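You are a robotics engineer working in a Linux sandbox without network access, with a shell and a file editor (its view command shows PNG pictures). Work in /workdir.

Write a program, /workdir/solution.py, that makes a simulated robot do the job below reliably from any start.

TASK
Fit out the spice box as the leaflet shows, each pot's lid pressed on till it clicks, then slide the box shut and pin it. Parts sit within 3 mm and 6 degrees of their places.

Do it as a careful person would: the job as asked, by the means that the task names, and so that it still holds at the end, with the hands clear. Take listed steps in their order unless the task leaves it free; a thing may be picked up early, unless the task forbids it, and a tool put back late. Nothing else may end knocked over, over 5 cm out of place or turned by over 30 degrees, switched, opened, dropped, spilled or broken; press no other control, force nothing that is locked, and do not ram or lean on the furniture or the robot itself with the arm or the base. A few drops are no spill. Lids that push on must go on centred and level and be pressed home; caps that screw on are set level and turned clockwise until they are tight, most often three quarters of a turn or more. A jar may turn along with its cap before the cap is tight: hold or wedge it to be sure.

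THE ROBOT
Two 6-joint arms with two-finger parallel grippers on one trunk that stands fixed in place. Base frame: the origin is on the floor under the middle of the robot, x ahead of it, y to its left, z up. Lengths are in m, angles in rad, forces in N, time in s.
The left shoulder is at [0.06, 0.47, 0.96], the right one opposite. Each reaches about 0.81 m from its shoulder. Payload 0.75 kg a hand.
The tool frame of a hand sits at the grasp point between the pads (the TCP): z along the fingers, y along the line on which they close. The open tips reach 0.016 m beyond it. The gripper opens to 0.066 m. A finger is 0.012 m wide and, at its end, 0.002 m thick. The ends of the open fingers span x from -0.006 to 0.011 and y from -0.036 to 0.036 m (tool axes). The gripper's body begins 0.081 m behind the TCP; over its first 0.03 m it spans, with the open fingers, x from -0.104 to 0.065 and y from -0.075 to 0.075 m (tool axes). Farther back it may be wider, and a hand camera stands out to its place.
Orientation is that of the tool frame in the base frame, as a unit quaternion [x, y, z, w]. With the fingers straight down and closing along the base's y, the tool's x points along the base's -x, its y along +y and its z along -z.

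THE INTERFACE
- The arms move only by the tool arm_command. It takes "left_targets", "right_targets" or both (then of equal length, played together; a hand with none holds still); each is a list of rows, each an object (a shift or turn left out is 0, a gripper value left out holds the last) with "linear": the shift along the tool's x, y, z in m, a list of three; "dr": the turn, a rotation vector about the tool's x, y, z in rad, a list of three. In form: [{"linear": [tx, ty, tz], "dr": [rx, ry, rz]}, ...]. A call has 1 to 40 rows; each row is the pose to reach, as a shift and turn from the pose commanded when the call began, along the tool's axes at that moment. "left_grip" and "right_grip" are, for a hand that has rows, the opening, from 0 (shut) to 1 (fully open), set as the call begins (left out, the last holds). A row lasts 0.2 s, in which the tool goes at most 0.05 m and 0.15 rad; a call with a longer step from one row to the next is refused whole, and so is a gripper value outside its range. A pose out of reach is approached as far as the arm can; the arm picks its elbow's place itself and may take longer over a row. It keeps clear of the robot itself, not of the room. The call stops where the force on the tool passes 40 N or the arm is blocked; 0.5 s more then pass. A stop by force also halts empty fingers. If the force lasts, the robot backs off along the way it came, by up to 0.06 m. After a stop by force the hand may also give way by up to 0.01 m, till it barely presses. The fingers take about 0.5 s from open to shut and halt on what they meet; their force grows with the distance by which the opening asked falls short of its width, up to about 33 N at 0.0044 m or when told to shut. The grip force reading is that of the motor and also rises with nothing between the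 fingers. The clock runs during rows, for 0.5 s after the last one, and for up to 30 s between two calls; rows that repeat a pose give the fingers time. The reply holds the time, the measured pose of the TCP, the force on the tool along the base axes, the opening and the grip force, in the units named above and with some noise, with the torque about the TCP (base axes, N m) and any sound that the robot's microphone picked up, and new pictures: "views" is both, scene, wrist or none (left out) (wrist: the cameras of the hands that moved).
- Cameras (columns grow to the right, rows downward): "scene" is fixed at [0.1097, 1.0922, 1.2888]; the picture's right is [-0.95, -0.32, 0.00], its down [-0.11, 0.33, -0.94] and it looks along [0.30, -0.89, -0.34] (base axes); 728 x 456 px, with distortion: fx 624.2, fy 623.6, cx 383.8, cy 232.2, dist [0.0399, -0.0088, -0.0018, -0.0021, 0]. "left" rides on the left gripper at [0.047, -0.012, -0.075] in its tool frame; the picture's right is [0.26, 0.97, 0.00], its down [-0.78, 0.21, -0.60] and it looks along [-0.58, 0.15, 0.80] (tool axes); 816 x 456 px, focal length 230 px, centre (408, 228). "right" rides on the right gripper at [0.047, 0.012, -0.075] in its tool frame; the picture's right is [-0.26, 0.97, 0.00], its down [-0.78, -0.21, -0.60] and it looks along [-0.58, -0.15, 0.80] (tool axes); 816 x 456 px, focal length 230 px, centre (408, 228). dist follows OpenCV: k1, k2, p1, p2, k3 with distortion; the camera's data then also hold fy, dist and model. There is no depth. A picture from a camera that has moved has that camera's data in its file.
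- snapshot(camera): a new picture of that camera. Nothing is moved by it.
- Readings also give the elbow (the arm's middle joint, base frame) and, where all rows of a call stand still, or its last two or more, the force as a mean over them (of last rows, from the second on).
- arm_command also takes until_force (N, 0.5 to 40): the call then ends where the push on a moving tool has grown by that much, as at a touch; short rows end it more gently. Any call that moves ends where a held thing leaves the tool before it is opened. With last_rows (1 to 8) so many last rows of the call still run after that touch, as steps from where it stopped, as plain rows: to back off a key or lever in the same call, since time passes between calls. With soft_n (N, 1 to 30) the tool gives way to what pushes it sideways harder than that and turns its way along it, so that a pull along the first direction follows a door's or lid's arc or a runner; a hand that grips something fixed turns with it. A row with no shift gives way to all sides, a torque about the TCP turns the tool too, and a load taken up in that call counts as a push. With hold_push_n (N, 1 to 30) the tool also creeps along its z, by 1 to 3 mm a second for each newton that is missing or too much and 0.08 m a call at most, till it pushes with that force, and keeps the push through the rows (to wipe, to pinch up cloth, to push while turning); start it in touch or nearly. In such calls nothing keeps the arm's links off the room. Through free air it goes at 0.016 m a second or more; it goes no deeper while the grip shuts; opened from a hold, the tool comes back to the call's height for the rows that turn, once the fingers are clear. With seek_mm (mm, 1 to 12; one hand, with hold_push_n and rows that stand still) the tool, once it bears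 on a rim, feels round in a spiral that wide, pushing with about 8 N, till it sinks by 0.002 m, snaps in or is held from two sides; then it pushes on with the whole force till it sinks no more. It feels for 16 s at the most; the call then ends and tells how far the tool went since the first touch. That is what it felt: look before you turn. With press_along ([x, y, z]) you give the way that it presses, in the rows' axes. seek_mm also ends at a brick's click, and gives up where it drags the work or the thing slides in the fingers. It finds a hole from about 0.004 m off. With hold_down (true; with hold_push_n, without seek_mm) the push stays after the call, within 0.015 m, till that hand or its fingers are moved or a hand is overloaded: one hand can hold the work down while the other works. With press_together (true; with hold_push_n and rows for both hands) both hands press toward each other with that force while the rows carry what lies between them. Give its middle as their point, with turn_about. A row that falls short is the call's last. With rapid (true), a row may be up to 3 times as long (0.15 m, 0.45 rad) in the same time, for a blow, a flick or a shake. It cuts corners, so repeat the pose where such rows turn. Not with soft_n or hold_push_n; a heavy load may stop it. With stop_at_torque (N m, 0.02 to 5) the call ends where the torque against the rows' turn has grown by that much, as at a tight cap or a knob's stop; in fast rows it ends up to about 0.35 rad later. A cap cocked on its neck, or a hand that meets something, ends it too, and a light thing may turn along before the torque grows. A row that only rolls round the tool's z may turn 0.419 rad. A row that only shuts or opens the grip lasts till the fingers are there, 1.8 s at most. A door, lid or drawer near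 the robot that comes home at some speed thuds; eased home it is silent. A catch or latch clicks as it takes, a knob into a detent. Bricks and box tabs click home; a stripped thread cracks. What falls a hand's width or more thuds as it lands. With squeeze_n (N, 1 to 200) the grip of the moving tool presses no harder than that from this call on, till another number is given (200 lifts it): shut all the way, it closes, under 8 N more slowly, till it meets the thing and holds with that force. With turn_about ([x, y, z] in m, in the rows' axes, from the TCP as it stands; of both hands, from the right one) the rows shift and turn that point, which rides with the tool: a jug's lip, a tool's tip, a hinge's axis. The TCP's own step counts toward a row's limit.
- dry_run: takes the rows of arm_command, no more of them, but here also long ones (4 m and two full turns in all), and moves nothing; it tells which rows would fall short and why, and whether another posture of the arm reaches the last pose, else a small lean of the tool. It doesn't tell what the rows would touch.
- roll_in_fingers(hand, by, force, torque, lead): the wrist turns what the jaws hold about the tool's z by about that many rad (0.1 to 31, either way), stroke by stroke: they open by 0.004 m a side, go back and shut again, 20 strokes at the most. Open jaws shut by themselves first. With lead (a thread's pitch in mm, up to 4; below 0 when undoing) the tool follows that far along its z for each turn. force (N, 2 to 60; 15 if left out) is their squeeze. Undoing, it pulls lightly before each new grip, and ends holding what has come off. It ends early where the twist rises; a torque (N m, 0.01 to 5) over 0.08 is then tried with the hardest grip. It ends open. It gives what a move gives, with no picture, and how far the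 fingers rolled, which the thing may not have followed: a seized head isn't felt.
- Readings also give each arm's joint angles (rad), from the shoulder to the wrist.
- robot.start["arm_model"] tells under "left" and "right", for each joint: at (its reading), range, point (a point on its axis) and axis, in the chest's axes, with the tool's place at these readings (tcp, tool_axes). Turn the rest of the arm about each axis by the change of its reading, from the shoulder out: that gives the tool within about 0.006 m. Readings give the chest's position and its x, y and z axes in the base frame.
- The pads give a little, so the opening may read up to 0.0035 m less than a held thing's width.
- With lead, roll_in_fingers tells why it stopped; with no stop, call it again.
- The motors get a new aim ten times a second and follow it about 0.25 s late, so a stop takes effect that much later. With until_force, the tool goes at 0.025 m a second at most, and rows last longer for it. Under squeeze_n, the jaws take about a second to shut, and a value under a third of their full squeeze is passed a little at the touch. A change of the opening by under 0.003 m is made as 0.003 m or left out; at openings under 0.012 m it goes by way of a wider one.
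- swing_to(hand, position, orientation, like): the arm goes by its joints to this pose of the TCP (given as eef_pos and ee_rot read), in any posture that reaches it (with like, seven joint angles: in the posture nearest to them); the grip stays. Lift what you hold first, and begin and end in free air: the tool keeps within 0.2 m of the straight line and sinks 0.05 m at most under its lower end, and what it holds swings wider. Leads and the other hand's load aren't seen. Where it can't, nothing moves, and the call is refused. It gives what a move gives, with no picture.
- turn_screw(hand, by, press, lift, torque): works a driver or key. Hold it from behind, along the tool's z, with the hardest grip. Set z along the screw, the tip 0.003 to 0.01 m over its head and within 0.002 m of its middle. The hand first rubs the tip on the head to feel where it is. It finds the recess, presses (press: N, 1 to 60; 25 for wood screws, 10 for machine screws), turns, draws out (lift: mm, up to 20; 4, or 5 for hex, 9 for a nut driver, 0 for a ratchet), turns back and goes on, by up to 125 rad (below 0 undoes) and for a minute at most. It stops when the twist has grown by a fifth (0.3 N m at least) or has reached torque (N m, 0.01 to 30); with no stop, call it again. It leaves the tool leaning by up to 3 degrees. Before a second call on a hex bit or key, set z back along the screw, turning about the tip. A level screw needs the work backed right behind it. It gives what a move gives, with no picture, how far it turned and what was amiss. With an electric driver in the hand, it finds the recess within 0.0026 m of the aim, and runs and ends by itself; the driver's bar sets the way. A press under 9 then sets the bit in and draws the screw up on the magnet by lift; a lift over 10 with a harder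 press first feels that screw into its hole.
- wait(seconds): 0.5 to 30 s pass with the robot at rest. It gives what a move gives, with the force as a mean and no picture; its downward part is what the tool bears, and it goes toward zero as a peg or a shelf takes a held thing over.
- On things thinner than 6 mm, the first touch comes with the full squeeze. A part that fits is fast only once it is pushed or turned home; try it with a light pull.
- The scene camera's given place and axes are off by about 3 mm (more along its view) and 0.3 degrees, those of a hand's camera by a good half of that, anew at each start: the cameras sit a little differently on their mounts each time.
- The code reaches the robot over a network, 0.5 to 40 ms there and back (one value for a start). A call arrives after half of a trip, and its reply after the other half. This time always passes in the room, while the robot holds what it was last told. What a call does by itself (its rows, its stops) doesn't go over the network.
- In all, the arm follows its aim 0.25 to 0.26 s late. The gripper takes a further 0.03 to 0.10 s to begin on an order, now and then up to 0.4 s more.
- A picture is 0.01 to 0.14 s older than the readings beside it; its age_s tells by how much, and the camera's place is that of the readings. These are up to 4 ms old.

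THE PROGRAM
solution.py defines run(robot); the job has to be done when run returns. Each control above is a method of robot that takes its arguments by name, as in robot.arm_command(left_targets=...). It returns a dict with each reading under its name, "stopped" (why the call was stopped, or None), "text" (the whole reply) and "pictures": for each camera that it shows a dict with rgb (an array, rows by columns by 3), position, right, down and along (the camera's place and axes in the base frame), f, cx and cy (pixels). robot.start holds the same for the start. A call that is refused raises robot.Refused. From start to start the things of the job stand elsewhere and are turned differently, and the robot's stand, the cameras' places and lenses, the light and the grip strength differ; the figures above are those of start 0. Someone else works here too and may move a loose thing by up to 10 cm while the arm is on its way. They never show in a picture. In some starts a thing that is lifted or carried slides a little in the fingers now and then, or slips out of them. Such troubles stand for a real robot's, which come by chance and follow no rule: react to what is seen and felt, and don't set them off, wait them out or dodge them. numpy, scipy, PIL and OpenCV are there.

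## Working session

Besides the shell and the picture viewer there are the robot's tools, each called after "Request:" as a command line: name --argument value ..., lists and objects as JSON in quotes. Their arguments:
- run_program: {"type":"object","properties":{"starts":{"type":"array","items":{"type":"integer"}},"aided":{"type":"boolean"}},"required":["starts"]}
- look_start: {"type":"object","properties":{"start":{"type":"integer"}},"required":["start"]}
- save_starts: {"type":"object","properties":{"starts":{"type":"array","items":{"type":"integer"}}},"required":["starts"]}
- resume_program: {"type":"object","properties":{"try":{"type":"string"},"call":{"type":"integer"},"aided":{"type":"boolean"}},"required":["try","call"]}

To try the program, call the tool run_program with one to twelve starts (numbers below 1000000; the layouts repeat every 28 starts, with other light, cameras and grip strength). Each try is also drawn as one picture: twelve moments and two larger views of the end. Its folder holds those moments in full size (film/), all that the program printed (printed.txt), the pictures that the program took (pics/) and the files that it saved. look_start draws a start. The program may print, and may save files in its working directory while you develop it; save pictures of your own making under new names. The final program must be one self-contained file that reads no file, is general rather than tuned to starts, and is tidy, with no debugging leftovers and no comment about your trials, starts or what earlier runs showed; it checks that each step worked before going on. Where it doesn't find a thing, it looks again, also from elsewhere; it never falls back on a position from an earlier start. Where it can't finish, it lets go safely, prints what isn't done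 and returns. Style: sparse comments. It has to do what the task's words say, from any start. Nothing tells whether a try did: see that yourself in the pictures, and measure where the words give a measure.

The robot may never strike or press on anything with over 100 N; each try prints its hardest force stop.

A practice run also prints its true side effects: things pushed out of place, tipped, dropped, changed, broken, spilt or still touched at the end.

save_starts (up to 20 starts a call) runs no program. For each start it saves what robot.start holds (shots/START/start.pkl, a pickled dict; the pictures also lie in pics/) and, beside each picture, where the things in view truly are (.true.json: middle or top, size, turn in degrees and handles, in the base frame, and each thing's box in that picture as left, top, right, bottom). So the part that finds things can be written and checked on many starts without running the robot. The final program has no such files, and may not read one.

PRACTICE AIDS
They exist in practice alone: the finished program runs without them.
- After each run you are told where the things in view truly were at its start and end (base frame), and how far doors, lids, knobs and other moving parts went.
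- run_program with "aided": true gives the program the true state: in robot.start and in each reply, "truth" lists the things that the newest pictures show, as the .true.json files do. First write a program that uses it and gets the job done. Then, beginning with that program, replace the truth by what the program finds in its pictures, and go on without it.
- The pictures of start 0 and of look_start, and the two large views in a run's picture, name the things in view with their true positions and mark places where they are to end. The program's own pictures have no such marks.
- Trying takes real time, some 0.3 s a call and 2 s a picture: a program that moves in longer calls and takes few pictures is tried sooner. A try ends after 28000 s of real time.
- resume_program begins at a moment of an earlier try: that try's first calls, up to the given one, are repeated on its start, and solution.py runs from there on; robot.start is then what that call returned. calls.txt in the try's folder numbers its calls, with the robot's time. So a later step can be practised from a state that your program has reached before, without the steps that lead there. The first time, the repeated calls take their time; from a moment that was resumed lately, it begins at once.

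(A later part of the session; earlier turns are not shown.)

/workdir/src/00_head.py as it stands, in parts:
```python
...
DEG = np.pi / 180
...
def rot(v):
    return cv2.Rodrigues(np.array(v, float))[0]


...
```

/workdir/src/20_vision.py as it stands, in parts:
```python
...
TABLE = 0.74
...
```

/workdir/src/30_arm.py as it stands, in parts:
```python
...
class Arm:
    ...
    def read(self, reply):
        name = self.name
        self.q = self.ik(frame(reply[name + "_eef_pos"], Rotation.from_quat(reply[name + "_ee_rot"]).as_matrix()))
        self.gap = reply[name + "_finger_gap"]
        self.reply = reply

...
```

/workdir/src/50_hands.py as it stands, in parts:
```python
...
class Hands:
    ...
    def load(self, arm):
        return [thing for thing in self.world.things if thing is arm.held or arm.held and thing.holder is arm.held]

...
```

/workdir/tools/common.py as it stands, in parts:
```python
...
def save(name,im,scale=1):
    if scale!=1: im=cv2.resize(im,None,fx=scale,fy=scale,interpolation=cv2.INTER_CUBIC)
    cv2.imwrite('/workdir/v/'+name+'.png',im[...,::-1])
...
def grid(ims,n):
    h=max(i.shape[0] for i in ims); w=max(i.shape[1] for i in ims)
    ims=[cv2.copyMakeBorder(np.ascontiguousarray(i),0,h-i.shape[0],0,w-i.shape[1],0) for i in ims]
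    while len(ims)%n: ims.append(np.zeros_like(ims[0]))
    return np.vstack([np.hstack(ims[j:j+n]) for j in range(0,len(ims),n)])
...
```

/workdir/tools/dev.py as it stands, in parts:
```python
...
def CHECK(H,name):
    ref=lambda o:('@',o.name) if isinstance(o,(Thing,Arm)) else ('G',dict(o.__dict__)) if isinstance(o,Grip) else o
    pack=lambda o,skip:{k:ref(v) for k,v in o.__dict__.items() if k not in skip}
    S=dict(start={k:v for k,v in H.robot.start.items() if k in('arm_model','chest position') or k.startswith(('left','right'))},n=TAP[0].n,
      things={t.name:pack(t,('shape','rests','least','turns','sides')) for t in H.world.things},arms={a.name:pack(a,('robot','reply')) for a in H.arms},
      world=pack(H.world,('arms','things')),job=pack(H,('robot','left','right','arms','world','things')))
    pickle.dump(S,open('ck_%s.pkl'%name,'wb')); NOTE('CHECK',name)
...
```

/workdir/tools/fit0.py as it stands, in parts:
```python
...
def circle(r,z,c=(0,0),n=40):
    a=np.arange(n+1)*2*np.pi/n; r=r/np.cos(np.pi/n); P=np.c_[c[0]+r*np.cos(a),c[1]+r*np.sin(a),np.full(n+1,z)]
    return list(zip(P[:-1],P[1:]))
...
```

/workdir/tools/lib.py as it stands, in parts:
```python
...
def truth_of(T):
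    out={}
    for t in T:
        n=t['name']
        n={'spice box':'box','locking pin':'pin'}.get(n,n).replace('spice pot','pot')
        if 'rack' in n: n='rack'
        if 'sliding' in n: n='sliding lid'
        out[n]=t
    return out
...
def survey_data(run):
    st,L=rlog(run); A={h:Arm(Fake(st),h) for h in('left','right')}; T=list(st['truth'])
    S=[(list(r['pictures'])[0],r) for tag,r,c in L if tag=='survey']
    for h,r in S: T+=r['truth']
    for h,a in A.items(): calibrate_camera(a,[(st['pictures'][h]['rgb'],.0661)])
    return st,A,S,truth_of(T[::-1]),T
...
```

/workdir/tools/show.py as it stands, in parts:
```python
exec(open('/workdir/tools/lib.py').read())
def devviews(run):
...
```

View /workdir/v/a.png

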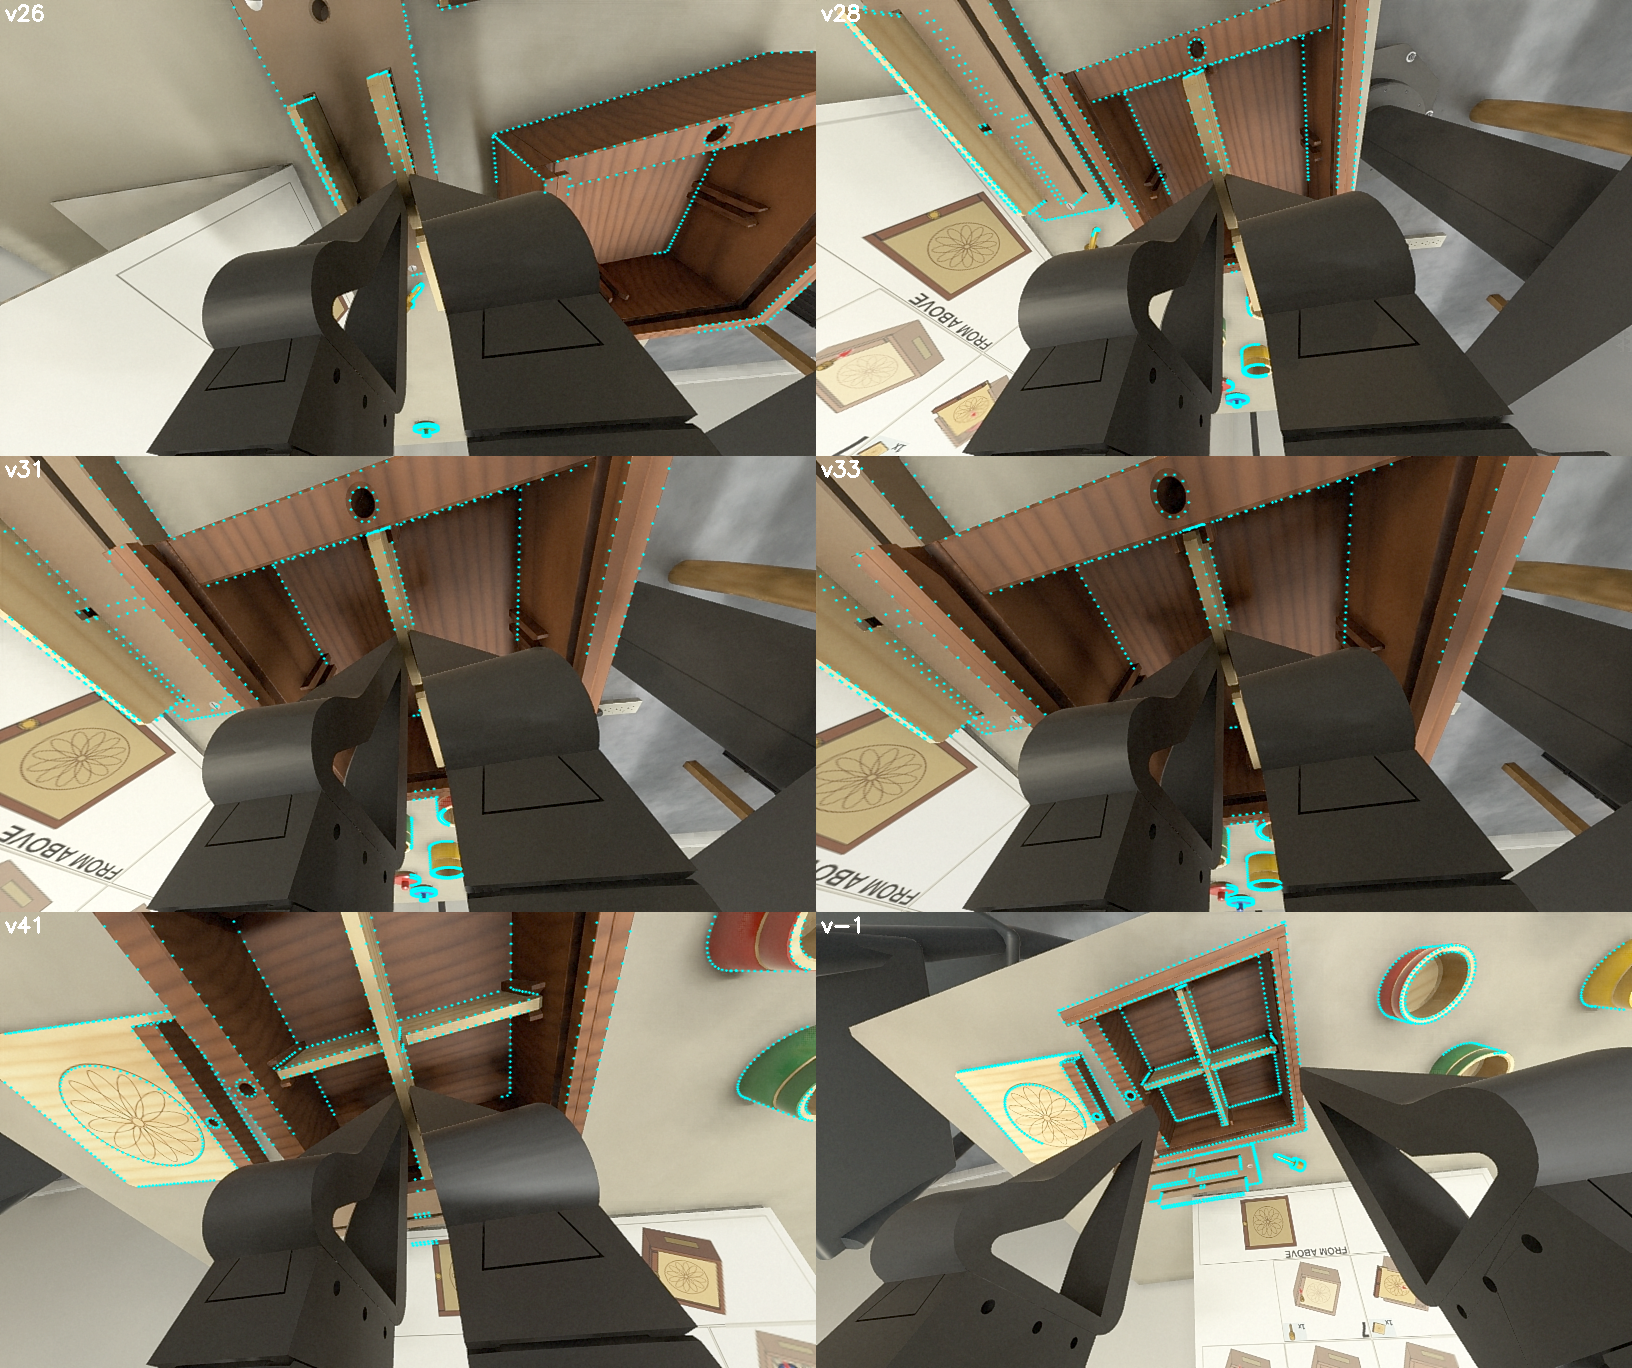

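```bash
cd /workdir && export OMP_NUM_THREADS=1 OPENBLAS_NUM_THREADS=1 && cat > /tmp/lay.py <<'E'
exec(open('/workdir/tools/lib.py').read())
ims=[]
for i in range(28):
    s,th=load(i); tr=truth_of(list(th.values()))
    I=np.full((250,400,3),255,'u1'); P=lambda p:(int(200-p[1]*330),int(250-(p[0]-.2)*330))
    for y in(.47,-.47):
        for r in(.55,.7): cv2.circle(I,P((.06,y)),int(r*330),(210,210,210))
    far=[]
    for n,t in th.items():
        c=np.array(t['centre']); yaw=t['yaw']*DEG
        d=min(np.hypot(c[0]-.06,c[1]-y) for y in(.47,-.47))
        col={'red':(220,0,0),'yel':(200,170,0),'gre':(0,150,0),'blu':(0,0,220)}.get(n[:3],(90,50,20))
        if 'pot' in n: cv2.circle(I,P(c),8,col,-1 if 'lid' in n else 2)
        else:
            sz={'spice box':(.147,.142),'sliding lid':(.142,.131),'locking pin':(.012,.045),'leaflet':(.42,.13)}.get(n,(.123,.004) if 'divider' in n else None)
            if sz is None: continue
            Q=[c+rot((0,0,yaw))@(a*sz[0]/2,b*sz[1]/2,0) for a,b in((1,1),(-1,1),(-1,-1),(1,-1))]
            cv2.polylines(I,[np.int32([P(q) for q in Q])],True,col,1)
            if n in('spice box','sliding lid'): cv2.line(I,P(Q[0]),P(Q[3]),(255,0,255),2)
        if d>.67 and n!='leaflet': far.append('%s %.0f'%(n.replace(' pot','').replace('locking ',''),d*1000))
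    print(i,far); cv2.putText(I,str(i),(3,245),0,.6,(0,0,0)); cv2.rectangle(I,(0,0),(399,249),(0,0,0)); ims.append(I)
save('a',grid(ims,4))
E
python3 /tmp/lay.py
```

```text
0 ['green spice 672', 'pin 684']
1 ['green lid 695']
2 ['green lid 673']
3 ['red spice 682', 'yellow lid 670']
4 []
5 ['yellow lid 674']
6 ['green lid 717']
7 ['green spice 694']
8 []
9 ['yellow spice 734', 'green spice 678', 'yellow lid 686']
10 []
11 ['green lid 699']
12 ['blue spice 675']
13 []
14 []
15 ['yellow spice 677', 'blue spice 689', 'yellow lid 673']
16 []
17 []
18 ['yellow spice 703', 'yellow lid 679']
19 ['red spice 670', 'pin 716']
20 []
21 []
22 []
23 ['red lid 691']
24 []
25 []
26 ['pin 671', 'green lid 682']
27 ['red spice 680', 'green spice 699', 'green lid 702']
```

View /workdir/v/a.png

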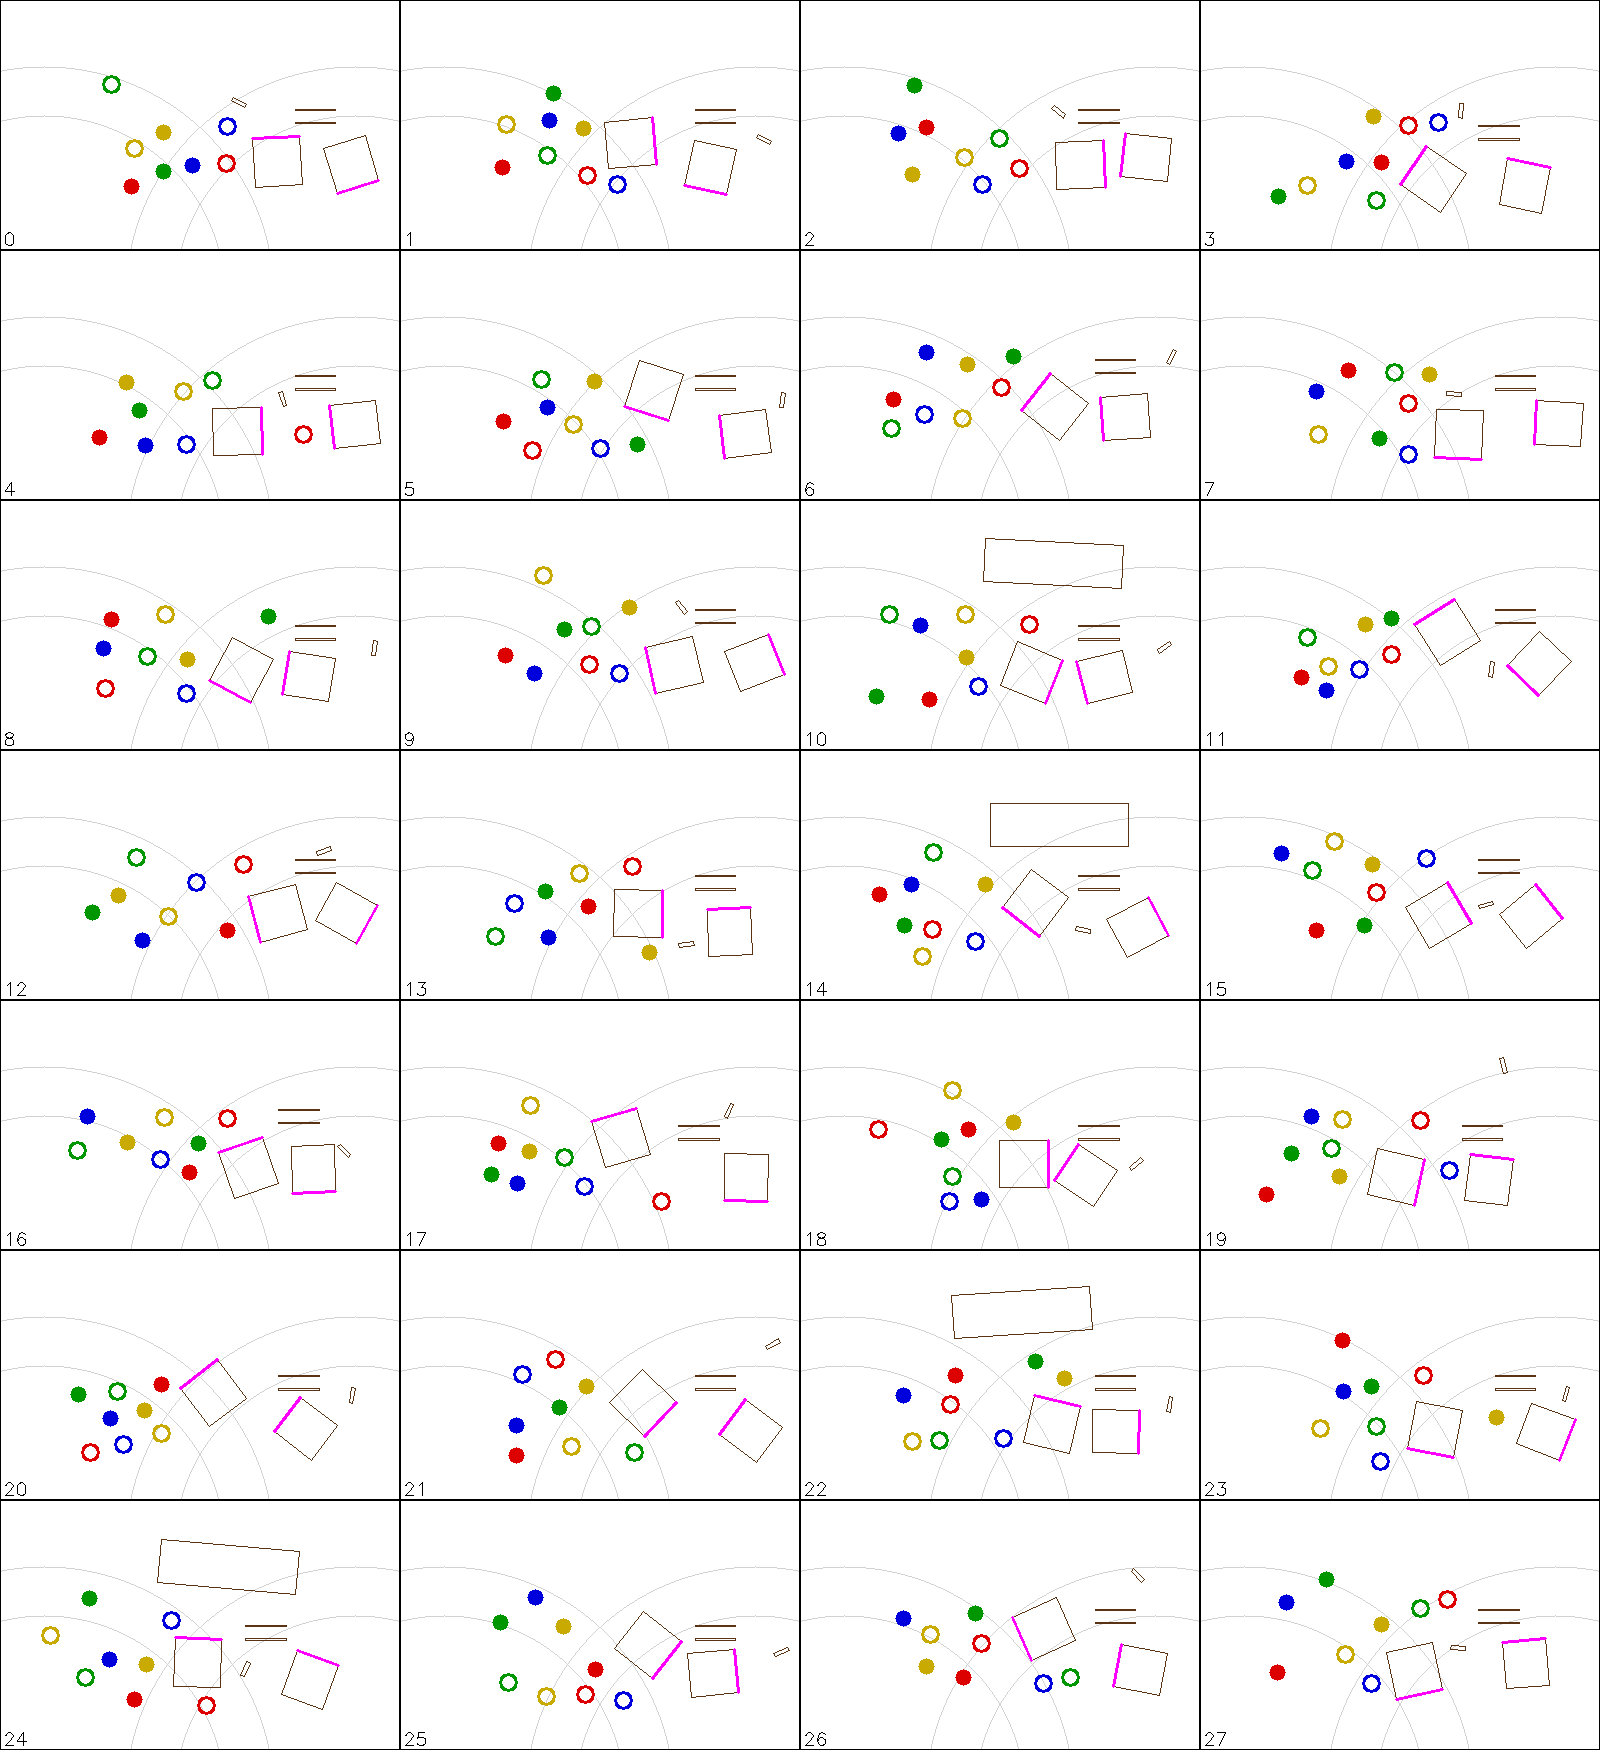

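```bash
cd /workdir && export OMP_NUM_THREADS=1 OPENBLAS_NUM_THREADS=1 && cat > /tmp/rect.py <<'E'
exec(open('/workdir/tools/lib.py').read())
ims=[]
for i in range(0,28,3):
    s,th=load(i); c=s['pictures']['scene']
    xs=np.arange(1.2,.1,-.003); ys=np.arange(.8,-1.1,-.003); Y,X=np.meshgrid(ys,xs); P=np.dstack([X,Y,0*X+TABLE])-c['position']
    C=np.dstack([P@c['right'],P@c['down'],P@c['along']]); j=json.load(open(f'/workdir/shots/{i}/pics/000_scene.json'))
    u,_=cv2.projectPoints(C.reshape(-1,3),np.zeros(3),np.zeros(3),np.array([[c['f'],0,c['cx']],[0,c.get('fy',c['f']),c['cy']],[0,0,1.]]),np.array(c.get('dist',[0]*5),float))
    u=np.float32(u.reshape(X.shape+(2,))); I=cv2.remap(c['rgb'],u[...,0],u[...,1],cv2.INTER_LINEAR)
    for y in np.arange(-1,.8,.1): 
        k=int((.8-y)/.003); cv2.line(I,(k,330),(k,345),(255,255,0)); cv2.putText(I,'%.1f'%y,(k-12,360),0,.33,(255,255,0))
    for x in np.arange(.2,1.2,.1):
        k=int((1.2-x)/.003); cv2.line(I,(0,k),(10,k),(255,255,0)); cv2.putText(I,'%.1f'%x,(12,k+3),0,.33,(255,255,0))
    ims.append(I)
save('a',grid(ims[:9],3))
E
python3 /tmp/rect.py
```

```text
(no output)
```

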